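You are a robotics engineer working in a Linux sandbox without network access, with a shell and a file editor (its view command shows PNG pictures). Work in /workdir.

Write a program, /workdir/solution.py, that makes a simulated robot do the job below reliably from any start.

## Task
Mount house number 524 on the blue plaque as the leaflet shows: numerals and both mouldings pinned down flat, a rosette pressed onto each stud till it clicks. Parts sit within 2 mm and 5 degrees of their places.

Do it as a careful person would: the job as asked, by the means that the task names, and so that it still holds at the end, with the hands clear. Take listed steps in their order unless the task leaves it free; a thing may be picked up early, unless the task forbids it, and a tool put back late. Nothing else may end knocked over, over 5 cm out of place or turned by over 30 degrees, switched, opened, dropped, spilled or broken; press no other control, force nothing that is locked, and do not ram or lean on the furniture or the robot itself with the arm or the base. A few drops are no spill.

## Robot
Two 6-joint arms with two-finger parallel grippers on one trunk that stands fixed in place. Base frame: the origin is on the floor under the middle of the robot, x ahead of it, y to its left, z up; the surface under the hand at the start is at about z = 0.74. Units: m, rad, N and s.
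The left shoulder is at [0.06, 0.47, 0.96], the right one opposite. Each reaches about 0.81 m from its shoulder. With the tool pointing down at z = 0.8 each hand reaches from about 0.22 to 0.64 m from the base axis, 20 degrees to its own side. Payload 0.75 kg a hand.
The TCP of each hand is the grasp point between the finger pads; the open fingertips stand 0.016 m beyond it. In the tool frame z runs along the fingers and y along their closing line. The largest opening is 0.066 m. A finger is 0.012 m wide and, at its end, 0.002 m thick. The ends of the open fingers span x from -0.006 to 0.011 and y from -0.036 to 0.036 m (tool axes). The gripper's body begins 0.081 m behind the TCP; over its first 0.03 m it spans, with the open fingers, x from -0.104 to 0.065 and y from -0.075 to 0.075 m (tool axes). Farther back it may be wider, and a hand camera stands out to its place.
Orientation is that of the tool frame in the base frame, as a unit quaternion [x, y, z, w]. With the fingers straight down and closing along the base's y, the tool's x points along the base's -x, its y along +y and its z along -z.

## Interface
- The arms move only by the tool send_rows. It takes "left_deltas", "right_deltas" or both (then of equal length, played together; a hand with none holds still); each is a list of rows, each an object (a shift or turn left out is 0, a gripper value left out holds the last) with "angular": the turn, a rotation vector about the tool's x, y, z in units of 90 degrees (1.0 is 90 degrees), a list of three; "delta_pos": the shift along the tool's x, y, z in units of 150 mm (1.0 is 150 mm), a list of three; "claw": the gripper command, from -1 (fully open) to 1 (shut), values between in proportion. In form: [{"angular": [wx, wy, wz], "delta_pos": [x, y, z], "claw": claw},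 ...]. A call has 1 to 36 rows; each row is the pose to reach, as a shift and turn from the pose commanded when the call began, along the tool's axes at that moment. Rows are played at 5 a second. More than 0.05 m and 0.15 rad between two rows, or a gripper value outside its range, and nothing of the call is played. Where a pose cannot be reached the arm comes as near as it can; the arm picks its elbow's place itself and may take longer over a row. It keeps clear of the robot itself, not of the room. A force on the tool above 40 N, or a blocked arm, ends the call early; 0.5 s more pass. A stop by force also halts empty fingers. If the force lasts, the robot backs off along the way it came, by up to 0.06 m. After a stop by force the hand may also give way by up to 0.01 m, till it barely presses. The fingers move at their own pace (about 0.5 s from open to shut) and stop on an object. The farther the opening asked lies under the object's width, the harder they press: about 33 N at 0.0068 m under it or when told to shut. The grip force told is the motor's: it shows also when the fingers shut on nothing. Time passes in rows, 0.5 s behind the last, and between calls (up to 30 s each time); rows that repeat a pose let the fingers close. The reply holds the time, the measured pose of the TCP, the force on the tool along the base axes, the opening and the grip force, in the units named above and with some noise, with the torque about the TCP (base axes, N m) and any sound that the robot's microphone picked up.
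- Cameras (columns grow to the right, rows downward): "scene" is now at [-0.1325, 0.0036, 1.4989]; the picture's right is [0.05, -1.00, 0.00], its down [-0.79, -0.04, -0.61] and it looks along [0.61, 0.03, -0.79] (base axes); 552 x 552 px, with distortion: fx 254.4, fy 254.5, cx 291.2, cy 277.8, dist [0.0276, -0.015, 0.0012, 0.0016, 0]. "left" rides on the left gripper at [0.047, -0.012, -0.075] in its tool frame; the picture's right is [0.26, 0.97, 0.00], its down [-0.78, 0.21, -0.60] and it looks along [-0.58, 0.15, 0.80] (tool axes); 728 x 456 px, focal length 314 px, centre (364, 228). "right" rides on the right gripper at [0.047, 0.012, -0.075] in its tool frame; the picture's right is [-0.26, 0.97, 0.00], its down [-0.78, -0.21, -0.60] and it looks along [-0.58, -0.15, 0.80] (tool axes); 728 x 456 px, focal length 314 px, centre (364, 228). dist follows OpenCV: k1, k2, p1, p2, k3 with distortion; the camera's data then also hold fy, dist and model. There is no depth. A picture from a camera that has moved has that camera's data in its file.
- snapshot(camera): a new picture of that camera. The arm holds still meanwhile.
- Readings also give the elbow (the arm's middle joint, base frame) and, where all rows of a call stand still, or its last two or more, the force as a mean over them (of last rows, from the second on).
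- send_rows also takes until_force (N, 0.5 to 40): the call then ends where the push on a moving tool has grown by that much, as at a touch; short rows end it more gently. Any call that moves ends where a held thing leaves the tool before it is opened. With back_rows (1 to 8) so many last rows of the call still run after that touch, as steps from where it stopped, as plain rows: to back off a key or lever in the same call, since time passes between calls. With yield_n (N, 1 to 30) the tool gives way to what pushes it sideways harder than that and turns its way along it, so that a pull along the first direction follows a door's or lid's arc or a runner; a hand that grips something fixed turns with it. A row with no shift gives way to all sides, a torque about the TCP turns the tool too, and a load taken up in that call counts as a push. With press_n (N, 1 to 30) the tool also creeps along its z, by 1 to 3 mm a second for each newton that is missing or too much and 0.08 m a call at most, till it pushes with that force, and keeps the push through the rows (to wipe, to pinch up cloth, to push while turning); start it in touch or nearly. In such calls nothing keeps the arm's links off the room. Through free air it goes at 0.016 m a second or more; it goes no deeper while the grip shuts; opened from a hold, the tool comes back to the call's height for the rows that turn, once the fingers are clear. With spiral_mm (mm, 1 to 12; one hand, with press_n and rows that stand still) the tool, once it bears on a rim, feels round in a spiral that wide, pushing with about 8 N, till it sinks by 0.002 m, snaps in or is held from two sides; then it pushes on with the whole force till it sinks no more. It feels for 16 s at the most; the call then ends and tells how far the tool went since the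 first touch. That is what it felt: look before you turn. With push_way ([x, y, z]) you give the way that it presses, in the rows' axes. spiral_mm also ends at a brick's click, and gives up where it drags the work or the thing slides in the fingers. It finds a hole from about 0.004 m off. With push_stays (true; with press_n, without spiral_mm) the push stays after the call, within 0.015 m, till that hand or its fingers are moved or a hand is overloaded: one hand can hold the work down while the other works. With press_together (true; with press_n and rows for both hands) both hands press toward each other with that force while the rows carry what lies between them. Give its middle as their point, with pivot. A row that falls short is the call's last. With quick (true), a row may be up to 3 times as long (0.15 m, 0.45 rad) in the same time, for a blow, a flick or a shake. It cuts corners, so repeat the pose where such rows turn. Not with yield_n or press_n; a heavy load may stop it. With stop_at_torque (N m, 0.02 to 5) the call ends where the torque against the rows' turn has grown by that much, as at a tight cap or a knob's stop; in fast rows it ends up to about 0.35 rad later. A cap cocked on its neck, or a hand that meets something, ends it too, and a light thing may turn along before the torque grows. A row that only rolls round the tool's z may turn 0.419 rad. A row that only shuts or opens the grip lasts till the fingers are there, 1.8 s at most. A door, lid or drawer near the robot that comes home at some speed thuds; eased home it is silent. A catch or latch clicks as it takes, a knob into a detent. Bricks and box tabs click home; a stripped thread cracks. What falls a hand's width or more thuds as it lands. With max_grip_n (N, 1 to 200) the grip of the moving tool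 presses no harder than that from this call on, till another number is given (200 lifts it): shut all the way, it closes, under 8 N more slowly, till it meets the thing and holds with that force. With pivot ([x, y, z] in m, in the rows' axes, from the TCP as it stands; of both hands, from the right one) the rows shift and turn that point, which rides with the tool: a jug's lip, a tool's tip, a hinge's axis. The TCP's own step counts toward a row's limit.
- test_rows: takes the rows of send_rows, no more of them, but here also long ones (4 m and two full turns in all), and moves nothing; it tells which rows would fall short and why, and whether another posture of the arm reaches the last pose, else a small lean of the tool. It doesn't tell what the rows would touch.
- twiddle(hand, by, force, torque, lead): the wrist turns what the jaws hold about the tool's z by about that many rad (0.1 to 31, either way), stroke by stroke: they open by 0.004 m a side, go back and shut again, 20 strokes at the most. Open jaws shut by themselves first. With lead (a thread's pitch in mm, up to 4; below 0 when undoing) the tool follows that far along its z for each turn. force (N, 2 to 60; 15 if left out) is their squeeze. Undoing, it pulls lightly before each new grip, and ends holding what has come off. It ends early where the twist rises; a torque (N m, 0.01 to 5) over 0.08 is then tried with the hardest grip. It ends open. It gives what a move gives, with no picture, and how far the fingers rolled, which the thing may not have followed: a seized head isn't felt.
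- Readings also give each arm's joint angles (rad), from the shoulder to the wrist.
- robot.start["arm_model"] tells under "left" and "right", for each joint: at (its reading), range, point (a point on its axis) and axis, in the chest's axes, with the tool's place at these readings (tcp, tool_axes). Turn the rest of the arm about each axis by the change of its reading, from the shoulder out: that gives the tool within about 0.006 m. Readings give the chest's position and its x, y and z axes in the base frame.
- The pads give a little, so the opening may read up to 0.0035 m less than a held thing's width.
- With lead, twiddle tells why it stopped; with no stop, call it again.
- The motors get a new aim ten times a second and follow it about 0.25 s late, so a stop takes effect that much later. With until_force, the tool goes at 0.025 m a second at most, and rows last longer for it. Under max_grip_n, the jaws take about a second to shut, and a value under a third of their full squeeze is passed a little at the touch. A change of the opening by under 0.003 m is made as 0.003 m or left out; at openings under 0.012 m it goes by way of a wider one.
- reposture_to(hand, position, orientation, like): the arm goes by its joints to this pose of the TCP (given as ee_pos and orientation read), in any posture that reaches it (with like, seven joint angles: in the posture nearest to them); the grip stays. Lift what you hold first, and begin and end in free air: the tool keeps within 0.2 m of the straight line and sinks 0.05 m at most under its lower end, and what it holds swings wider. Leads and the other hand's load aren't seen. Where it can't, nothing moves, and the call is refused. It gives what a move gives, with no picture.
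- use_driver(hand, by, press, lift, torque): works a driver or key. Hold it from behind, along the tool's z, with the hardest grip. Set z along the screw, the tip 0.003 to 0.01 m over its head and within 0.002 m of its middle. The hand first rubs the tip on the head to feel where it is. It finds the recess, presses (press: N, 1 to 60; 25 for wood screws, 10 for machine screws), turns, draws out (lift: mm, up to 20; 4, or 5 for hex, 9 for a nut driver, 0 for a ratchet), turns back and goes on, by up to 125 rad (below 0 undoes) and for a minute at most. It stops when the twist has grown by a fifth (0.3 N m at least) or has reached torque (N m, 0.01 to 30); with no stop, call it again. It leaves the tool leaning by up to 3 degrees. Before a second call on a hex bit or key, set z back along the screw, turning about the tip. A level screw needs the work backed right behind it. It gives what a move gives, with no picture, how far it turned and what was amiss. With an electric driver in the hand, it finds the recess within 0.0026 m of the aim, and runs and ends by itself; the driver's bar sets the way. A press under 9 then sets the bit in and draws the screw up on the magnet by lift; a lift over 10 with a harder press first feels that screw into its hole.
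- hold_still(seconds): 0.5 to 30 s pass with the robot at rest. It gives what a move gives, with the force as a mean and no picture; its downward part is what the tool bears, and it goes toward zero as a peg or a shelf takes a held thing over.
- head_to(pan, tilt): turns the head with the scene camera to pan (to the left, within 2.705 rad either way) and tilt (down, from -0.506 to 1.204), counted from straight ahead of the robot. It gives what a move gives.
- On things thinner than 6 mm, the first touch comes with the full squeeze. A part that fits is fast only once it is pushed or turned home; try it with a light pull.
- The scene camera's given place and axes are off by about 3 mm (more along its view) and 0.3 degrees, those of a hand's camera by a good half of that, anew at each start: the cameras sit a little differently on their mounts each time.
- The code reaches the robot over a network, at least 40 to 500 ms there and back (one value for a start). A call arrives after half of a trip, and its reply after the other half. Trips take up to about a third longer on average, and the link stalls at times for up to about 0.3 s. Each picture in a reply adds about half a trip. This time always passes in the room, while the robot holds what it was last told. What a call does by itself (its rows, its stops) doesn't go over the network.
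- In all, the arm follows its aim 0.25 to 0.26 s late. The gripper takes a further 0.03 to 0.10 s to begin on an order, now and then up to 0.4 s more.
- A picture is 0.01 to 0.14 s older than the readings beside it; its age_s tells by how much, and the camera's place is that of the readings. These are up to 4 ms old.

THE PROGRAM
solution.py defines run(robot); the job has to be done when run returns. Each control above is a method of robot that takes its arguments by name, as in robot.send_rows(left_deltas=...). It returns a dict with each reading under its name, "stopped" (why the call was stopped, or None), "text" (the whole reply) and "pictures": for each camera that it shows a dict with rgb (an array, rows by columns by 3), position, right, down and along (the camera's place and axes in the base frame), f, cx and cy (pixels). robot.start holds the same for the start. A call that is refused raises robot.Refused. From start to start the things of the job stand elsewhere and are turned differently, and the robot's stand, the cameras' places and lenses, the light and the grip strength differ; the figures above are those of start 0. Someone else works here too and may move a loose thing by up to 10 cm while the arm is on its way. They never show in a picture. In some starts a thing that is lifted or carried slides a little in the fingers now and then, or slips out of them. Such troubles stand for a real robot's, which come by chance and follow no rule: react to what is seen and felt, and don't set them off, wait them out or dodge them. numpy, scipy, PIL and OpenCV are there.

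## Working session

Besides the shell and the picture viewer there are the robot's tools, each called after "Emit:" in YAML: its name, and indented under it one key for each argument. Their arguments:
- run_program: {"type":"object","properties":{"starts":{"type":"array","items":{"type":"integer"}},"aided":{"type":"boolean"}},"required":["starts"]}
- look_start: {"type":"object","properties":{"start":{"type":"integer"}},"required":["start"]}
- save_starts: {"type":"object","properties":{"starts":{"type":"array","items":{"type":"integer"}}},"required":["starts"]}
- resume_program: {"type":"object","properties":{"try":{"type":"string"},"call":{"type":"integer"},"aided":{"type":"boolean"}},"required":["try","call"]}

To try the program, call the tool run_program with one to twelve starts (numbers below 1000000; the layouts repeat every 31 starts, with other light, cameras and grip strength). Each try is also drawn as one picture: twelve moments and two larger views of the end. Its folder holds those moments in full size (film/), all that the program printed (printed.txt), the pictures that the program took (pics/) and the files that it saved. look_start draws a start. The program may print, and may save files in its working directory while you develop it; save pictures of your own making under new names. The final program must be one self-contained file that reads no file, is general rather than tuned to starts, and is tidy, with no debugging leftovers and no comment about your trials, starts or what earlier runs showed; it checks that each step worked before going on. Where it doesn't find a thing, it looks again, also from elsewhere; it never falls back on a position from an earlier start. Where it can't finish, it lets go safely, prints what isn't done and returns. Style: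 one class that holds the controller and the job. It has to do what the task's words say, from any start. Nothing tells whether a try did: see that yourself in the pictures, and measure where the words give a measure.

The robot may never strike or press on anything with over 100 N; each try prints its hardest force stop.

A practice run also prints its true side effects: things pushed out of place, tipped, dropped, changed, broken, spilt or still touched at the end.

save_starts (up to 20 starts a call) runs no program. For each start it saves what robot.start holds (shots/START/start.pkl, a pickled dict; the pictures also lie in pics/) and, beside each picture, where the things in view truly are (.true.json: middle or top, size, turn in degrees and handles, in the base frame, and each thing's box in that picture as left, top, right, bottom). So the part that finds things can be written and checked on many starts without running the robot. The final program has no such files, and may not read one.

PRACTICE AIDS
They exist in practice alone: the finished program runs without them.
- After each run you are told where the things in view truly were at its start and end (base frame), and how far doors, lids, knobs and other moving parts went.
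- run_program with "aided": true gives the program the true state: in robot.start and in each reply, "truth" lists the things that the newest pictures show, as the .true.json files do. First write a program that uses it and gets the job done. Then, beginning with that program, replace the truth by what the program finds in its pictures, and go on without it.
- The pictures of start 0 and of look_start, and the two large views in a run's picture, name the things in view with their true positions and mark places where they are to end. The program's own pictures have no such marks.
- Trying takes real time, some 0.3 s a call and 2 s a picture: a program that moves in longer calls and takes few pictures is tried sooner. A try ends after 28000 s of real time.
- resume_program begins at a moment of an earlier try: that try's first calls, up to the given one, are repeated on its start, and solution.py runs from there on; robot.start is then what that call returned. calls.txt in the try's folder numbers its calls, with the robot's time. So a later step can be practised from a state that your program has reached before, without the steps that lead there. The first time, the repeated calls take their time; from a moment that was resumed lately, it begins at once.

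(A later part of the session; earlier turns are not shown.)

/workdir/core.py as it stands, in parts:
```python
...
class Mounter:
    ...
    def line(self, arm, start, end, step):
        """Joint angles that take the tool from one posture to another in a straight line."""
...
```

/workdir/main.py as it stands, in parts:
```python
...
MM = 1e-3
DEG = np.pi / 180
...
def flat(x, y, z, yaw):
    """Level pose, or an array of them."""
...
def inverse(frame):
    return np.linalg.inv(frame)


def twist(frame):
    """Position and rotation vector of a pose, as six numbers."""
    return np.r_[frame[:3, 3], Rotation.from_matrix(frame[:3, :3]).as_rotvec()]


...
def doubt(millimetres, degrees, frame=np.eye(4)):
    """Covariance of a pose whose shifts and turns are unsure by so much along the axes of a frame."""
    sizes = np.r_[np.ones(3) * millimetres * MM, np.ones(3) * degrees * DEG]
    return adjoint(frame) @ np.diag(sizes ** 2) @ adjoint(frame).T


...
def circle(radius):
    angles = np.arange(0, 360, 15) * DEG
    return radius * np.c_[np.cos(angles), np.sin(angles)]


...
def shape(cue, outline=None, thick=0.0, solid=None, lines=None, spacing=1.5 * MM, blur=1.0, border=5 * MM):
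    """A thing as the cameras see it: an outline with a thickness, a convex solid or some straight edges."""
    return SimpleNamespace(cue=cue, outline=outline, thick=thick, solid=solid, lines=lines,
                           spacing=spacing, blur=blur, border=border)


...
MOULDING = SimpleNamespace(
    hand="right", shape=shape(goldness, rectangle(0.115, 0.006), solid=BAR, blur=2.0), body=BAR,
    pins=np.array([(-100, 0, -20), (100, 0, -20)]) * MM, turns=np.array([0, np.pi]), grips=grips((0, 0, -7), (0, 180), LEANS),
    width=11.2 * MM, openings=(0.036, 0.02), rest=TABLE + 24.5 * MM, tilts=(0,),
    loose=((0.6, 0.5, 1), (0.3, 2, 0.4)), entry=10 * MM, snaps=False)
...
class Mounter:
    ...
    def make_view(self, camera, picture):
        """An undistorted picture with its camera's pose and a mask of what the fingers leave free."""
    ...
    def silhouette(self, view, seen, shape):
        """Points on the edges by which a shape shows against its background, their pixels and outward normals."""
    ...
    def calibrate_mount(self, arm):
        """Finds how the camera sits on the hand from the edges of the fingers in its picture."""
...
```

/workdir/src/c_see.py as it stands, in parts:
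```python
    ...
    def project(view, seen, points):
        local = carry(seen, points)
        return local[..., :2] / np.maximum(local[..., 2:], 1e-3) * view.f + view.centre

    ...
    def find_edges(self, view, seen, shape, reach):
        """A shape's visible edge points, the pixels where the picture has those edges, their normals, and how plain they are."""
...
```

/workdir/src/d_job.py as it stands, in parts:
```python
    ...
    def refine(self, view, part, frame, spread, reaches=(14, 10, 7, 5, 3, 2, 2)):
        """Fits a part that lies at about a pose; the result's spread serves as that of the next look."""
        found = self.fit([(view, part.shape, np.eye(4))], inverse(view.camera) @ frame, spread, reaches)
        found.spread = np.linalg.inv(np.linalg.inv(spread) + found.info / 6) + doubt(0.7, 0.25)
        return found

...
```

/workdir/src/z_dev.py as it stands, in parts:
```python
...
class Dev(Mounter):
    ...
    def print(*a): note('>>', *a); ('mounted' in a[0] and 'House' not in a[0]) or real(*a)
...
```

```bash
cd /workdir; cat src/z_dev.py mk.sh; sed -n 150,400p runs/022_start10/notes.txt; cat tmp/rp.py; ls runs/022_start10 | head -30
```

```text
# ---- development harness
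import pickle, traceback, sys, time
np.set_printoptions(suppress=True, linewidth=220, legacy='1.25')
class Proxy:
    def __init__(s, robot):
        s.r = robot; s.start = robot.start; s.Refused = robot.Refused; s.log = [('start', {}, s.strip(robot.start), None)]; s.m = None; s.truth = robot.start.get('truth')
    def strip(s, r):
        r = dict(r)
        if r.get('pictures'): r['pictures'] = {c: {k: v for k, v in p.items() if k != 'rgb'} for c, p in r['pictures'].items()}
        return r
    def __getattr__(s, name):
        def call(**kw):
            m = s.m
            st = m and dict(state=m.state.copy(), spread=m.spread.copy(), done=[x.done for x in m.steps], trays=dict(m.trays), step=getattr(m, 'cur', None),
                            arms={h: dict(command=a.command.copy(), play=a.play.copy(), load=a.load and {k: v for k, v in vars(a.load).items() if k != 'part'}) for h, a in m.arms.items()})
            r = getattr(s.r, name)(**kw)
            if r.get('truth'): s.truth = r['truth']
            s.log.append((name, kw, s.strip(r), st))
            ex = [l for l in r.get('text', '').split('\n') if l.startswith(('heard', 'stopped'))]
            if ex: note('!!', ex)
            return r
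        return call
LOG = []; P = None
def note(*a): LOG.append(f'{len(P.log) - 1:4d} ' + ' '.join(str(x) for x in a))
def mm(T): return np.r_[twist(T)[:3] / MM, twist(T)[3:] / DEG].round(1)
def brief(f): return f and f'sup {f.support:.2f} n {f.count} sides {f.sides} {mm(f.frame)}'
class Dev(Mounter):
    def mount(m, step):
        m.cur = m.steps.index(step); note('=====', step.name, 't', m.now['t']); return super().mount(step)
    def survey(m):
        f = super().survey(); note('survey', mm(f)[[0, 1, 5]], {h: mm(t)[[0, 1, 5]] for h, t in m.trays.items()}); return f
    def measure_plaque(m, v):
        f = super().measure_plaque(v); note('  plaque', v.arm.hand[0], f and f'rings {f.rings} sup {f.support:.2f} n {f.count} d {mm(inverse(f.guess) @ f.seen)} at {mm(f.frame)[[0, 1, 5]]}'); return f
    def spot(m, *a):
        f = super().spot(*a); note('  spot', brief(f)); return f
    def refine(m, view, part, frame, spread, *a):
        f = super().refine(view, part, frame, spread, *a)
        if sys._getframe(1).f_code.co_name in ('pick', 'inspect'): note('  refine', sys._getframe(1).f_code.co_name, brief(f), 'd', mm(inverse(frame) @ f.frame))
        m.lastfit = f; return f
    def drag(m, arm, stud, shift):
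        note('drag', arm.hand, stud[:2], shift[:2].round(3), 'expect', mm(m.dragged(m.plaque()[None], stud[None], shift[None])[0])[[0, 1, 5]]); super().drag(arm, stud, shift)
    def choose_grip(m, arm, step, lying):
        g = super().choose_grip(arm, step, lying); note('grip lean', round(np.arccos(-g[2, 2]) / DEG), 'strain', m.strain(arm, lying @ g).round(2), m.placing_strain(step, m.plaque()[None], g[None]).min().round(2)); m.g = g; return g
    def check_load(m, v):
        super().check_load(v); l = v.arm.load; note('  load', f'sup {m.lastfit.support:.2f} {m.lastfit.sides}', mm(pose(-TIP) @ l.held @ m.g @ pose(TIP)), 'gap', m.gap(v.arm))
    def creep(m, arm, goal, learn=.5):
        super().creep(arm, goal, learn); T = m.true_tool(arm)
        if arm.load and getattr(m, 'seat', None) is not None: note('    creep aim', mm(inverse(m.plaque() @ m.seat) @ goal @ arm.load.held)[:3], 'at', mm(inverse(m.plaque() @ m.seat) @ T @ arm.load.held), 'F', m.push(arm))
        else: note('    creep err', ((carry(T, TIP) - carry(goal, TIP)) / MM).round(1), 'F', m.push(arm))
    def engage(m, arm, seat):
        m.seat = seat
        try: super().engage(arm, seat)
        finally: m.seat = None
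    def wiggle(m, arm, seat, *a):
        super().wiggle(arm, seat, *a); note('    wiggle at', mm(inverse(m.plaque() @ seat) @ m.true_tool(arm) @ arm.load.held), 'F', m.push(arm))
    def press(m, *a):
        h = super().press(*a); note('press', round(h / MM, 1)); return h
    def recover(m, step): note('recover'); super().recover(step)
def run(robot):
    global P, print
    P = Proxy(robot); m = globals().get('Ex', Dev)(P); P.m = m; real = print
    def print(*a): note('>>', *a); ('mounted' in a[0] and 'House' not in a[0]) or real(*a)
    try: m.work()
    except Exception: real(traceback.format_exc()); note(traceback.format_exc())
    open('notes.txt', 'w').write('\n'.join(LOG) + '\n'); pickle.dump(P.log, open('log.pkl', 'wb'))
#!/bin/bash
# mk.sh [final | extra files]
cd /workdir; cat src/a_head.py src/b_arm.py src/c_see.py src/d_job.py > main.py
if [ "$1" = final ]; then cp main.py solution.py; else cat main.py src/z_dev.py "$@" > solution.py; fi
python3 -c "import ast;ast.parse(open('solution.py').read())"; python3 -m pyflakes main.py 2>/dev/null
 199   load sup 0.94 [ 4  0 33 92] [-5.2 -0.  -1.9 -0.   6.4  0.2] gap 0.0111
 199   plaque r rings 0 sup 0.91 n 235 d [ 0.2  0.1  0.1 -0.   0.   0. ] at [449.3  21.1 148.9]
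 200     creep aim [-0.  -1.5  7.5] at [ 0.2 -0.1  7.7  0.1  0.1 -0.1] F 2.8
 201     creep aim [-0.  -1.5  4. ] at [-0.5 -3.   7.1 -0.1  0.1  0.1] F 2.7
 202     creep aim [-0.  -1.5  0.5] at [-0.7 -3.3  6.9 -0.4  0.   0. ] F 11.2
 203     wiggle at [-1.2 -3.8  6.8 -0.6  0.1 -0. ] F 10.4
 204     creep aim [-0.  -1.5 -3. ] at [-1.2 -3.9  6.7 -0.7  0.1  0. ] F 12.1
 205   load sup 0.90 [ 6  0 26 87] [-5.2 -0.  -1.8 -0.   6.9  0.1] gap 0.0111
 205   plaque r rings 0 sup 0.93 n 224 d [-0.3 -0.2 -0.3  0.   0.  -0. ] at [449.6  21.1 148.8]
 207   load sup 0.88 [ 2  0 25 87] [-5.2 -0.  -1.7  0.   6.9  0.1] gap 0.0111
 207   plaque r rings 0 sup 0.90 n 231 d [ 0.2  0.5 -0.4  0.1  0.   0. ] at [449.2  20.7 148.8]
 208     creep aim [ 3. -0. 15.] at [ 3.9  1.1 13.8  0.2  0.1  0.2] F 0.3
 209   load sup 0.89 [ 5  0 26 85] [-5.2 -0.  -1.7  0.   7.   0.1] gap 0.0111
 209   plaque r rings 0 sup 0.92 n 208 d [ 0.2 -0.4  0.4 -0.  -0.   0. ] at [449.3  21.3 148.8]
 210     creep aim [3.  0.  7.5] at [ 3.  -2.  10.8 -0.6  0.2  0. ] F 3.3
 211     creep aim [3. 0. 4.] at [ 2.5 -1.8  7.1 -0.4  0.2  0.1] F 3.4
 212     creep aim [3.  0.  0.5] at [ 2.4 -2.1  6.7 -0.6  0.1  0.1] F 9.8
 213     wiggle at [ 2.4 -2.9  6.9 -0.7  0.1  0.2] F 10.8
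 214     creep aim [ 3.  0. -3.] at [ 2.4 -3.   6.9 -0.9  0.2  0.2] F 12.1
 215   load sup 0.92 [ 6  0 24 86] [-5.2 -0.  -1.7  0.   7.4 -0.1] gap 0.0111
 215   plaque r rings 0 sup 0.92 n 212 d [-0.4 -0.3  0.2 -0.   0.  -0.1] at [449.8  21.2 148.8]
 217   load sup 0.96 [ 3  0 24 95] [-5.2 -0.  -1.8 -0.   7.6 -0.1] gap 0.0111
 217   plaque r rings 0 sup 0.91 n 240 d [ 0.1  0.1 -0.1 -0.   0.   0.1] at [449.4  21.1 148.9]
 218     creep aim [-3. -0. 15.] at [-3.3  1.  15.3  0.3 -0.1 -0.1] F 1.9
 219   load sup 0.90 [ 3  0 23 87] [-5.2 -0.1 -1.7 -0.   7.6 -0. ] gap 0.0111
 219   plaque r rings 0 sup 0.91 n 225 d [-0.1  0.2  0.  -0.   0.  -0. ] at [449.4  21.  148.9]
 220     creep aim [-3.   0.   7.5] at [-3.1  1.3  7.4  0.4 -0.  -0. ] F 2.5
 221     creep aim [-3.  0.  4.] at [-3.4 -0.4  7.  -0.   0.   0.1] F 7.9
 222     creep aim [-3.   0.   0.5] at [-3.4 -1.3  6.8 -0.3  0.1  0.1] F 9.5
 223     wiggle at [-3.1 -3.4  6.8 -0.7 -0.1  0. ] F 4.0
 224     creep aim [-3.  0. -3.] at [-3.2 -3.7  6.6 -1.1  0.1  0.1] F 12.0
 225   load sup 0.91 [ 5  0 24 87] [-5.2 -0.  -1.7 -0.   8.1 -0.1] gap 0.0111
 225   plaque r rings 0 sup 0.92 n 221 d [-0.1 -0.3 -0.2 -0.  -0.  -0.1] at [449.6  21.2 148.8]
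 227   load sup 0.91 [ 2  0 24 89] [-5.2 -0.  -1.7 -0.   8.  -0.1] gap 0.0111
 227   plaque r rings 0 sup 0.90 n 225 d [ 0.1  0.   0.4 -0.1 -0.  -0. ] at [449.5  21.2 148.8]
 227 >> upper moulding: the part did not find its place; trying again
 227 recover
 232   load sup 0.93 [ 6  0 26 88] [-5.2 -0.1 -1.3  0.   7.9  0. ] gap 0.0111
 232   plaque r rings 0 sup 0.92 n 178 d [ 0.   0.1 -0.4  0.1 -0.1 -0.1] at [449.3  21.  148.7]
 234     creep aim [-0.  0. 15.] at [-1.2 -1.2 12.9 -0.4  0.2  0.1] F 1.6
 235   load sup 0.99 [ 6  0 24 96] [-5.2 -0.2 -1.9 -0.   8.2  0.1] gap 0.0111
 235   plaque r rings 0 sup 0.88 n 127 d [-0.1 -0.1 -0.2  0.1 -0.1 -0. ] at [449.7  21.2 148.7]
 236     creep aim [-0.   0.   7.5] at [-0.8 -0.1  8.1 -0.1  0.2 -0. ] F 3.5
 237     creep aim [-0.  0.  4.] at [-0.7  0.7  7.   0.1  0.2  0.1] F 5.2
 238     creep aim [-0.   0.   0.5] at [-0.6  1.9  6.9  0.4  0.1  0.2] F 8.6
 239     wiggle at [ 0.2  2.6  6.9  0.7 -0.2 -0.2] F 2.7
 240     creep aim [-0.  0. -3.] at [ 0.2  3.8  6.9  1.1 -0.2  0.1] F 11.0
 241   load sup 0.87 [ 3  0 15 96] [-5.1 -0.3 -1.5 -0.   9.   0.2] gap 0.0111
 241   plaque r rings 0 sup 0.88 n 159 d [-0.2  0.  -0.1  0.1 -0.1  0. ] at [449.9  21.2 148.7]
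 243   load sup 0.91 [ 5  0 26 88] [-5.1 -0.1 -1.3 -0.   9.1  0.3] gap 0.0111
 243   plaque r rings 0 sup 0.93 n 150 d [ 0.2 -0.  -0.   0.  -0.1 -0.1] at [449.9  21.4 148.6]
 244     creep aim [-0.  0. 15.] at [-0.6 -0.5 13.4 -0.2  0.2 -0.1] F 2.3
 245   load sup 0.98 [ 6  0 26 96] [-5.1 -0.3 -1.5 -0.   9.3  0.3] gap 0.0111
 245   plaque r rings 0 sup 0.89 n 134 d [ 0.  -0.  -0.   0.  -0.1  0. ] at [450.   21.5 148.6]
 246     creep aim [-0.   0.   7.5] at [ 0.2  1.2  9.7  0.2  0.1 -0. ] F 2.5
 247     creep aim [-0.  0.  4.] at [0.4 1.9 6.6 0.7 0.  0.1] F 6.0
 248     creep aim [-0.   0.   0.5] at [0.3 2.2 6.6 0.5 0.  0.1] F 5.9
 249     creep aim [-0.  0. -3.] at [ 0.5  4.4  6.6  1.1 -0.1  0.1] F 11.5
 250     wiggle at [ 0.6  4.2  6.7  1.4 -0.2 -0.1] F 3.3
 251   load sup 0.82 [ 5  0  5 97] [-5.1 -0.3 -1.3  0.  10.   0.2] gap 0.0111
 251   plaque r rings 0 sup 0.89 n 160 d [-0.2 -0.   0.   0.  -0.1  0. ] at [450.2  21.5 148.7]
 253   load sup 0.82 [ 6  0 26 75] [-5.  -0.2 -0.8  0.   9.9  0.4] gap 0.0111
 253   plaque r rings 0 sup 0.92 n 154 d [ 0.1  0.1 -0.1  0.  -0.1 -0.1] at [450.2  21.4 148.6]
 254     creep aim [ 1.5  0.  15. ] at [ 0.6  1.7 15.8  0.4  0.1  0. ] F 1.3
 255   load sup 0.90 [ 6  0 14 96] [-5.1 -0.3 -1.3  0.  10.2  0.3] gap 0.0111
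 255   plaque r rings 0 sup 0.92 n 167 d [ 0.1 -0.1  0.2  0.  -0.1  0.1] at [450.2  21.6 148.7]
 256     creep aim [1.5 0.  7.5] at [1.2 1.4 9.3 0.5 0.2 0.1] F 3.4
 257     creep aim [1.5 0.  4. ] at [ 2.2  1.8  7.6  0.4 -0.1 -0. ] F 4.0
 258     creep aim [1.5 0.  0.5] at [ 2.   3.4  6.3  0.9 -0.2  0.1] F 10.0
 259     wiggle at [ 1.6  2.1  6.3  1.   0.  -0.7] F 2.7
 260     creep aim [ 1.5  0.  -3. ] at [ 1.6  3.5  6.4  0.8 -0.1 -0.1] F 7.3
 261   load sup 0.82 [ 6  0  5 96] [-5.  -0.4 -1.   0.  10.7  0.3] gap 0.0111
 261   plaque r rings 0 sup 0.89 n 163 d [-0.1 -0.   0.   0.  -0.1  0. ] at [450.5  21.5 148.7]
 263   load sup 0.71 [ 6  0 25 59] [ 1.9  0.  -3.   0.   9.8  0.2] gap 0.0111
 263   plaque r rings 0 sup 0.92 n 152 d [ 0.2  0.2 -0.3  0.1 -0.1 -0.1] at [450.3  21.5 148.6]
 264     creep aim [-1.5  0.  15. ] at [-1.8 -1.6 13.6 -0.1 -0.1  0.1] F 1.8
 265   load sup 1.00 [ 6  0 25 92] [ 1.8  0.  -3.8 -0.  10.2  0.2] gap 0.0111
 265   plaque r rings 0 sup 0.91 n 143 d [-0.1  0.1  0.1 -0.  -0.1  0. ] at [450.4  21.5 148.6]
 266     creep aim [-1.5  0.   7.5] at [-1.5  0.5  8.9  0.2 -0.1  0. ] F 3.0
 267     creep aim [-1.5  0.   4. ] at [-0.1  1.7  7.8  0.5 -0.  -0. ] F 3.9
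 268     creep aim [-1.5  0.   0.5] at [-0.2  2.3  7.5  0.8 -0.   0. ] F 10.1
 269     wiggle at [-0.7  4.   7.7  0.8 -0.2 -0.5] F 1.5
 270     creep aim [-1.5  0.  -3. ] at [-0.6  4.5  7.6  1.  -0.1 -0.4] F 9.1
 271   load sup 1.00 [ 6  0 23 92] [ 1.8 -0.  -3.9 -0.  10.2  0.1] gap 0.0111
 271   plaque r rings 0 sup 0.90 n 168 d [-0.  -0.2  0.   0.  -0.1 -0. ] at [450.6  21.6 148.6]
 273   load sup 0.91 [ 6  0 24 81] [ 1.8  0.1 -3.3  0.  10.   0.1] gap 0.0111
 273   plaque r rings 0 sup 0.93 n 164 d [ 0.1  0.2  0.1  0.  -0.  -0. ] at [450.5  21.5 148.6]
 274     creep aim [-0.   1.5 15. ] at [-0.7  1.8 13.2 -0.1 -0.1  0. ] F 1.1
 275   load sup 0.99 [ 5  0 25 93] [ 1.8 -0.  -3.9 -0.  10.3  0.2] gap 0.0111
 275   plaque r rings 0 sup 0.93 n 177 d [ 0.2 -0.1  0.3  0.  -0.1  0.1] at [450.5  21.7 148.7]
 276     creep aim [0.  1.5 7.5] at [-0.5  2.5  9.5  0.3  0.2  0. ] F 2.5
 277     creep aim [0.  1.5 4. ] at [-0.1  3.2  7.6  0.4 -0.1  0.2] F 2.7
 278     creep aim [0.  1.5 0.5] at [-0.   3.6  7.5  0.5 -0.2  0.3] F 8.3
 279     wiggle at [-0.3  4.5  7.4  0.6  0.2 -0.3] F 2.2
 280     creep aim [ 0.   1.5 -3. ] at [-0.   5.1  7.3  1.  -0.2  0. ] F 12.3
 281   load sup 1.00 [ 6  0 24 92] [ 1.8 -0.  -3.9 -0.  10.3  0.1] gap 0.0111
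 281   plaque r rings 0 sup 0.90 n 163 d [-0.3 -0.1 -0.2  0.  -0.1 -0. ] at [450.9  21.6 148.6]
 283   load sup 0.92 [ 6  0 24 82] [ 1.8  0.  -3.3  0.   9.8 -0. ] gap 0.0111
 283   plaque r rings 0 sup 0.93 n 152 d [ 0.2 -0.2  0.2 -0.  -0.  -0. ] at [450.9  22.  148.6]
 284     creep aim [ 0.  -1.5 15. ] at [-0.2 -1.6 14.3  0.1 -0.1 -0. ] F 1.7
 285   load sup 0.98 [ 4  0 24 91] [ 1.8  0.  -4.  -0.  10.3 -0.1] gap 0.0111
 285   plaque r rings 0 sup 0.91 n 147 d [ 0.   0.1  0.2 -0.  -0.   0. ] at [450.8  21.8 148.6]
 286     creep aim [ 0.  -1.5  7.5] at [ 0.4  0.6 11.4  0.5 -0.1 -0.1] F 2.5
 287     creep aim [ 0.  -1.5  4. ] at [ 0.1  0.1  7.5  0.4 -0.  -0.1] F 3.1
 288     creep aim [ 0.  -1.5  0.5] at [ 0.  -0.9  2.1  0.1  0.   0. ] F 2.6
 289     creep aim [ 0.  -1.5 -3. ] at [-0.1 -0.8  0.5  0.1  0.  -0. ] F 4.7
 290   load sup 1.00 [ 6  0 24 92] [ 1.8  0.  -4.  -0.  10.2 -0.1] gap 0.0111
 290   plaque r rings 0 sup 0.94 n 171 d [-0.   0.3 -0.1  0.  -0.1 -0. ] at [450.7  21.5 148.6]
 295   plaque r rings 0 sup 0.86 n 519 d [ 0.7 -0.5  0.  -0.  -0.1  0. ] at [450.5  22.4 148.6]
 295   refine inspect sup 0.84 n 273 sides [ 13   7 108 146] [424.1 -21.8 767.6  -1.2  -1.7 148.4] d [-0.2  0.2 -2.2 -1.5  0.5 -0.2]
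 297   plaque r rings 2 sup 0.90 n 595 d [-0.5  0.  -0.3  0.1  0.2  0.1] at [450.9  21.7 148.7]
 297   refine inspect sup 0.93 n 296 sides [ 13   0 158 131] [424.3 -21.3 767.3  -0.6  -2.3 148.8] d [ 0.  -0.  -2.5 -1.7 -0.   0.1]
 297 >> upper moulding: mounted
 297 ===== lower moulding t 543.6
 299   spot None
 301   spot None
 303   spot None
 305   spot None
 307   spot None
 309   spot None
 312   spot None
 314   spot sup 0.98 n 236 sides [  1   0 114 121] [ 548.4 -228.8  764.     0.    -0.     5.2]
 314 drag right [0.14  0.046] [-0.044 -0.164] expect [406.8 -74.8 175. ]
 317   plaque r rings 1 sup 0.77 n 266 d [ 0.2 -0.1 -0.2  0.1  0.   0.1] at [450.7  22.5 148.7]
 319     creep err [0.6 0.8 1.9] F 4.6
 327   plaque r rings 2 sup 0.92 n 746 d [ 0.2 -4.1  0.   0.1  0.2  1.7] at [409.8 -68.9 176.5]
 327 grip lean 8 strain 0.17 0.25
 330   refine pick sup 0.92 n 307 sides [  0   8 148 151] [ 550.7 -230.   759.5   -0.2    0.1    5. ] d [ 2.3 -1.4 -4.5 -0.2  0.1 -0.1]
 330   spot sup 0.91 n 305 sides [  0   8 150 147] [ 550.6 -230.   760.3   -0.1    0.     5. ]
 330 >> lower moulding: the part is no longer where it was; trying again
 330 recover
 334   spot sup 0.84 n 281 sides [  1  12 158 111] [ 548.9 -230.2  759.5   -0.1   -0.1    5. ]
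 334 grip lean 8 strain 0.17 0.25
 337   refine pick sup 0.91 n 304 sides [  0   8 139 157] [ 550.5 -230.   759.2   -0.2    0.2    5. ] d [ 1.6  0.  -0.3 -0.   0.3 -0. ]
 337   spot sup 0.91 n 304 sides [  0   8 146 150] [ 550.3 -229.9  760.5   -0.1    0.1    5. ]
 337 >> lower moulding: the part is no longer where it was; trying again
 337 recover
 341   spot sup 0.84 n 282 sides [  1  12 151 119] [ 549.4 -230.1  759.7   -0.1   -0.1    5. ]
 341 grip lean 8 strain 0.17 0.25
 344   refine pick sup 0.89 n 299 sides [  0   8 135 156] [ 550.4 -229.1  759.5   -0.2    0.1    5.2] d [ 1.   0.8 -0.2 -0.   0.2  0.2]
 344   spot sup 0.92 n 307 sides [  0   8 146 153] [ 550.2 -229.1  760.5   -0.1    0.1    5.2]
 344 >> lower moulding: the part is no longer where it was; trying again
 344 recover
 348   spot sup 0.83 n 276 sides [  8   3 152 115] [ 563.6 -228.9  757.9   -0.1   -0.     5. ]
 348 grip lean 8 strain 0.16 0.25
 351   refine pick sup 0.89 n 297 sides [  6   0 136 155] [ 562.9 -229.   758.2   -0.1    0.2    5. ] d [-0.7 -0.1  0.3  0.   0.3  0. ]
 351   spot sup 0.93 n 308 sides [  6   1 149 153] [ 552.1 -229.5  761.8   -0.1   -0.2    5.1]
 351 >> lower moulding: the part is no longer where it was; trying again
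 351 recover
 355   spot sup 0.93 n 269 sides [  8   0 141 122] [ 555.7 -230.1  754.8   -0.1   -0.1    5.1]
 355 grip lean 8 strain 0.16 0.25
 358   refine pick sup 0.92 n 307 sides [  0   8 140 159] [ 550.5 -229.8  759.1   -0.1    0.     5.1] d [-5.1  0.8  4.3  0.   0.1 -0.1]
 358   spot sup 0.93 n 310 sides [  0   8 143 159] [ 550.3 -229.7  759.9   -0.1    0.1    5. ]
 358 >> lower moulding: the part is no longer where it was; trying again
 358 recover
 362   spot sup 0.77 n 259 sides [  8   2 152  99] [ 563.7 -229.4  757.6   -0.1   -0.1    5. ]
 362 grip lean 8 strain 0.16 0.25
 365   refine pick sup 0.87 n 292 sides [  6   0 131 155] [ 562.2 -229.   758.9   -0.1    0.2    5. ] d [-1.5  0.5  1.3  0.1  0.3  0.1]
 365   spot sup 0.91 n 299 sides [  0   9 140 156] [ 551.1 -229.8  760.5   -0.1    0.     5. ]
 365 >> lower moulding: the part is no longer where it was; trying again
 365 recover
 369   spot sup 0.95 n 275 sides [  8   0 140 129] [ 555.6 -230.1  755.3   -0.1   -0.1    5.1]
 369 grip lean 8 strain 0.16 0.25
 372   refine pick sup 0.88 n 297 sides [  0   8 131 158] [ 550.3 -229.9  759.3   -0.1    0.1    5. ] d [-5.2  0.7  4.   0.   0.2 -0. ]
 372   spot sup 0.90 n 300 sides [  0   8 137 155] [ 550.1 -229.8  760.2   -0.1    0.1    5. ]
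 372 >> lower moulding: the part is no longer where it was; trying again
 372 recover
 376   spot sup 0.82 n 274 sides [  1  11 154 109] [ 549.4 -230.3  759.3   -0.1   -0.1    5. ]
 376 grip lean 8 strain 0.17 0.25
 379   refine pick sup 0.91 n 305 sides [  0   8 138 159] [ 550.8 -229.9  758.9   -0.2    0.1    5. ] d [ 1.4  0.4 -0.4 -0.   0.2  0. ]
 379   spot sup 0.92 n 308 sides [  0   8 141 159] [ 550.6 -229.8  759.7   -0.1    0.1    5. ]
 379 >> lower moulding: the part is no longer where it was; trying again
 379 recover
 383   spot sup 0.81 n 273 sides [  2   4 158 111] [ 553.7 -229.8  757.8   -0.1   -0.     5. ]
 383 grip lean 8 strain 0.17 0.25
 386   refine pick sup 0.93 n 310 sides [  0   8 142 160] [ 550.4 -229.9  759.    -0.1    0.2    5.1] d [-3.3  0.1  1.2  0.1  0.2  0.1]
 386   spot sup 0.94 n 313 sides [  0   8 149 156] [ 550.2 -229.8  760.3   -0.1    0.1    5. ]
 386 >> lower moulding: the part is no longer where it was; trying again
 386 recover
 388 recover
 390 >> Not done: lower moulding, upper left rosette, upper right rosette, lower left rosette, lower right rosette
"""offline access to a run: log, pictures, views"""
import sys, glob, pickle, json, time, os
sys.path.insert(0,'/workdir')
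from core import *
np.set_printoptions(suppress=True,linewidth=200)
def mm(T): return np.r_[twist(T)[:3] / MM, twist(T)[3:] / DEG].round(2)
class Run:
    def __init__(s,n):
        s.dir=glob.glob(f'/workdir/runs/{n:03d}_*')[0]; s.log=pickle.load(open(s.dir+'/log.pkl','rb'))
        try: s.kept=pickle.load(open(s.dir+'/kept.pkl','rb'))
        except Exception: s.kept=None
        s.files={}
        fs=sorted(glob.glob(s.dir+'/pics/*.png')); per={c:[f for f in fs if f.endswith(c+'.png')] for c in('left','right','scene')}
        for i,e in enumerate(s.log):
            for c in (e[2].get('pictures') or {}):
                s.files[i,c]=per[c].pop(0)
    def reply(s,i):
        r=dict(s.log[i][2])
        if r.get('pictures'): r['pictures']={c:dict(p,rgb=cv2.imread(s.files[i,c])[:,:,::-1].copy()) for c,p in r['pictures'].items()}
        return r
    def mounter(s,cls=Mounter):
        m=cls(SimpleNamespace(start=s.reply(0)))
        for h in HANDS: m.calibrate_mount(m.arms[h],m.now['pictures'][h])
        return m
    def view(s,m,i):
        j=i
        while 'left_ee_pos' not in s.log[j][2]: j-=1
        m.now=s.log[j][2]; (c,p),=s.reply(i)['pictures'].items()
        return m.make_view(c,p)
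    def snaps(s): return [i for i,e in enumerate(s.log) if e[0]=='snapshot']
def canvas(view,k=1): return cv2.resize(view.rgb.astype('u1'),None,fx=k,fy=k,interpolation=cv2.INTER_CUBIC)
def draw(m,view,seen,sh,im=None,col=(255,0,0),k=1):
    if im is None: im=canvas(view,k)
    P,u,n=m.silhouette(view,seen,sh)
    for a,b in zip(u,n):
        if np.abs(a).max()<2000:
            a=(a+.5)*k-.5; cv2.line(im,tuple((a*16).astype(int)),tuple(((a+b*3)*16).astype(int)),col,1,shift=4)
    return im
def dots(im,u,col=(0,255,0),k=1,r=2):
    for a in u:
        if np.abs(a).max()<2000: cv2.circle(im,tuple((((a+.5)*k-.5)*16).astype(int)),r*16,col,1,shift=4)
    return im
def save(ims,cols=2,f='/workdir/tmp/m.png',rot=False):
    ims=[np.ascontiguousarray(np.clip(i,0,255).astype('u1')[::-1,::-1] if rot else np.clip(i,0,255).astype('u1')) for i in ims]
    H=max(i.shape[0] for i in ims); W=max(i.shape[1] for i in ims)
    ims=[cv2.copyMakeBorder(i,0,H-i.shape[0],0,W-i.shape[1],0) for i in ims]
    while len(ims)%cols: ims.append(np.zeros_like(ims[0]))
    cv2.imwrite(f,np.vstack([np.hstack(ims[i:i+cols]) for i in range(0,len(ims),cols)])[:,:,::-1])
calls.txt
film
film.png
log.pkl
notes.txt
pics
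printed.txt
solution.py
```

```bash
cd /workdir; cat > tmp/rp.py <<'EOF'
"""offline access to a run: log, pictures, views"""
import sys, glob, pickle, json, time, os
sys.path.insert(0,'/workdir')
from main import *
np.set_printoptions(suppress=True,linewidth=200,legacy='1.25')
def mm(T): return np.r_[twist(T)[:3] / MM, twist(T)[3:] / DEG].round(2)
class Run:
    def __init__(s,n):
        s.dir=glob.glob(f'/workdir/runs/{n:03d}_*')[0]; s.log=pickle.load(open(s.dir+'/log.pkl','rb'))
        s.files={}
        fs=sorted(glob.glob(s.dir+'/pics/*.png'),key=lambda f:int(os.path.basename(f).split('_')[0])); per={c:[f for f in fs if f.endswith(c+'.png')] for c in('left','right','scene')}
        for i,e in enumerate(s.log):
            for c in (e[2].get('pictures') or {}):
                s.files[i,c]=per[c].pop(0)
    def reply(s,i):
        r=dict(s.log[i][2])
        if r.get('pictures'): r['pictures']={c:dict(p,rgb=cv2.imread(s.files[i,c])[:,:,::-1].copy()) for c,p in r['pictures'].items()}
        return r
    def mounter(s,cls=Mounter):
        m=cls(SimpleNamespace(start=s.reply(0)))
        for a in m.arms.values(): m.calibrate_mount(a)
        return m
    def restore(s,m,i):
        st=s.log[i][3]; m.state=st['state'].copy(); m.spread=st['spread'].copy(); m.trays=dict(st['trays'])
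        for x,d in zip(m.steps,st['done']): x.done=d
        for h,a in m.arms.items():
            a.command=st['arms'][h]['command']; l=st['arms'][h]['load']
            a.load=l and SimpleNamespace(part=m.steps[st['step']].part,**l)
    def view(s,m,i,restore=True):
        j=i
        while 'left_ee_pos' not in s.log[j][2]: j-=1
        if restore: s.restore(m,i)
        m.now=s.log[j][2]; (c,p),=s.reply(i)['pictures'].items()
        return m.make_view(c,p)
    def snaps(s): return [i for i,e in enumerate(s.log) if e[0]=='snapshot']
def canvas(view,k=1): return cv2.resize(view.rgb.astype('u1'),None,fx=k,fy=k,interpolation=cv2.INTER_CUBIC)
def draw(m,view,seen,sh,im=None,col=(255,0,0),k=1):
    if im is None: im=canvas(view,k)
    P,u,n=m.silhouette(view,seen,sh)
    for a,b in zip(u,n):
        if np.abs(a).max()<2000:
            a=(a+.5)*k-.5; cv2.line(im,tuple((a*16).astype(int)),tuple(((a+b*3)*16).astype(int)),col,1,shift=4)
    return im
def dots(im,u,col=(0,255,0),k=1,r=2):
    for a in u:
        if np.abs(a).max()<2000: cv2.circle(im,tuple((((a+.5)*k-.5)*16).astype(int)),r*16,col,1,shift=4)
    return im
def crop(view,u,h=40,k=5):
    """enlarged crop and a function that maps pixels into it"""
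    u=np.round(u).astype(int); M=np.array([[k,0,-(u[0]-h)*k+(k-1)/2],[0,k,-(u[1]-h)*k+(k-1)/2]],float)
    return cv2.warpAffine(view.rgb.astype('u1'),M,(2*h*k,2*h*k),flags=cv2.INTER_CUBIC),lambda p:p@M[:,:2].T+M[:,2]
def save(ims,cols=2,f='/workdir/tmp/m.png',rot=False):
    ims=[np.ascontiguousarray(np.clip(i,0,255).astype('u1')[::-1,::-1] if rot else np.clip(i,0,255).astype('u1')) for i in ims]
    H=max(i.shape[0] for i in ims); W=max(i.shape[1] for i in ims)
    ims=[cv2.copyMakeBorder(i,0,H-i.shape[0],0,W-i.shape[1],0) for i in ims]
    while len(ims)%cols: ims.append(np.zeros_like(ims[0]))
    cv2.imwrite(f,np.vstack([np.hstack(ims[i:i+cols]) for i in range(0,len(ims),cols)])[:,:,::-1])
EOF
cat > tmp/t1.py <<'EOF'
from rp import *
r=Run(22); m=r.mounter()
save([r.view(m,i).rgb for i in (119,136,139,143,149,265)],2)
EOF
cd tmp; python3 t1.py
```

```text
(no output)
```

View /workdir/tmp/m.png

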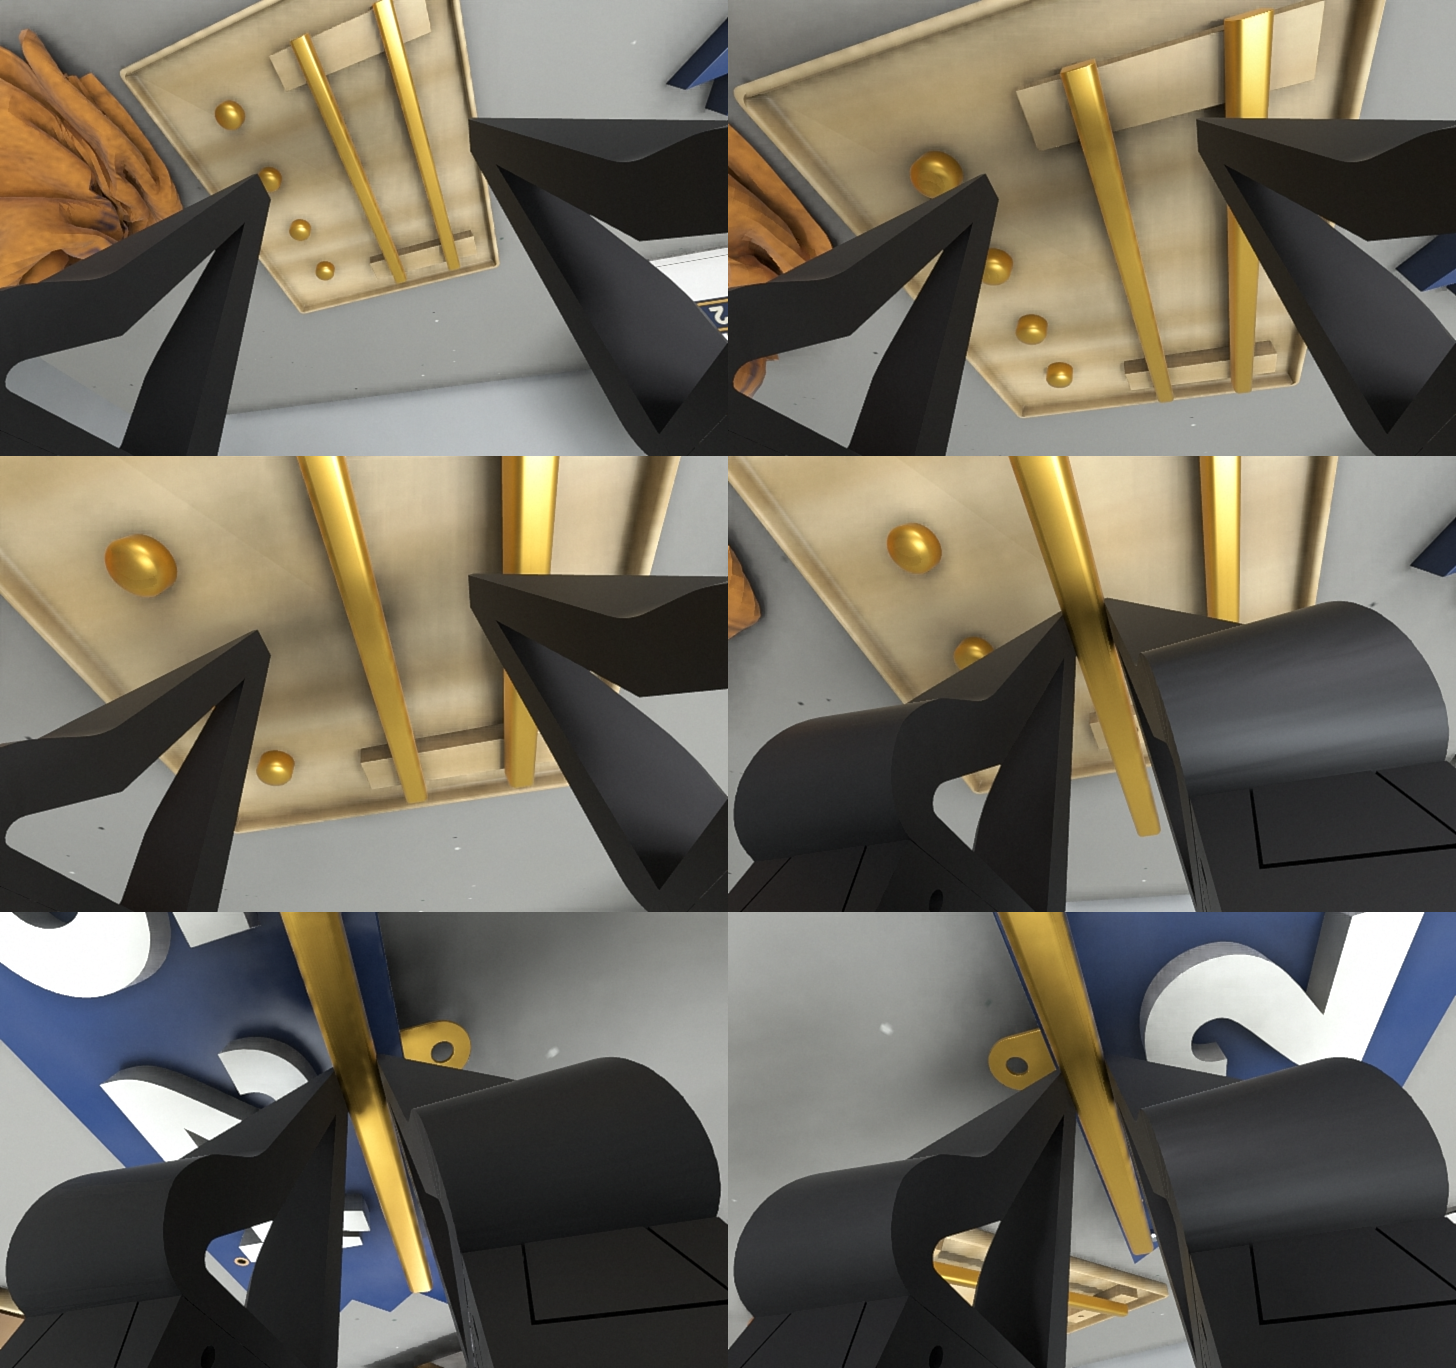

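```bash
cd /workdir/tmp; cat > t1.py <<'EOF'
from rp import *
r=Run(22); m=r.mounter()
ims=[]
def ends(v,seen,h=30,k=5):
    for e in (-1,1):
        u=m.project(v,seen,np.array([e*.115,0,-.004]))
        im,f=crop(v,u,h,k)
        P,found,n,pl=m.find_edges(v,seen,MOULDING.shape,3)
        P2,px,n2=m.silhouette(v,seen,MOULDING.shape)
        for a in f(px): cv2.circle(im,tuple(a.astype(int)),2,(0,0,255),-1)
        for a,p in zip(f(found),pl): cv2.circle(im,tuple(a.astype(int)),2,(255,0,0) if p>.2 else (0,0,0),-1)
        ims.append(im)
for i,g in ((136,(553.8,-285.2,760.5,5.1)),(136,(555.1,-284.8,762.6,5.1)),(330,(550.7,-230,759.5,5)),(351,(552.1,-229.5,761.8,5.1))):
    v=r.view(m,i); fr=flat(g[0]*MM,g[1]*MM,g[2]*MM,g[3]*DEG)
    f=m.refine(v,MOULDING,fr,doubt(.3,.2),(3,2)); print(mm(f.frame),f.sides); ends(v,f.seen)
for i in (144,147,150,266):
    j=i-1; v=r.view(m,j); r.restore(m,i); a=m.arms['right']; seen=inverse(a.mount)@a.load.held
    ends(v,seen); ims[:]=[x for x in ims if x.mean()>20]
save(ims,4)
EOF
python3 t1.py; python3 - <<'EOF'
import json
d=json.load(open('/workdir/shots/10/pics/000_scene.true.json')) if 0 else None
import glob
print(glob.glob('/workdir/shots/10/pics/*'))
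EOF
```

```text
[ 553.8  -285.17  760.5    -0.      0.01    5.09] [  0  14 159 156]
[ 555.1  -284.85  762.57   -0.03   -0.01    5.07] [  0   8 160 152]
[ 550.74 -230.03  759.49   -0.01    0.02    5.01] [  0   8 147 151]
[ 552.11 -229.47  761.77   -0.02   -0.04    5.05] [  6   1 152 153]
--
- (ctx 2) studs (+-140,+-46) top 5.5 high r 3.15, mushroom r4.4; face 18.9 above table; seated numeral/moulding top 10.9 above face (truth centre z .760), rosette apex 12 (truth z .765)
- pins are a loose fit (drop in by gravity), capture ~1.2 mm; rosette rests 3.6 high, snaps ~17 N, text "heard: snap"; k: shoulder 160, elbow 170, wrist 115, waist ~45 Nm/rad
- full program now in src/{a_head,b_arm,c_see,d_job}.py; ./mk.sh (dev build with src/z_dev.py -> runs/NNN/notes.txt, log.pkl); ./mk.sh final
['/workdir/shots/10/pics/000_scene.png', '/workdir/shots/10/pics/000_left.json', '/workdir/shots/10/pics/000_left.png', '/workdir/shots/10/pics/000_scene.json', '/workdir/shots/10/pics/000_scene.true.json', '/workdir/shots/10/pics/000_right.true.json', '/workdir/shots/10/pics/000_right.png', '/workdir/shots/10/pics/000_left.true.json', '/workdir/shots/10/pics/000_right.json']
```

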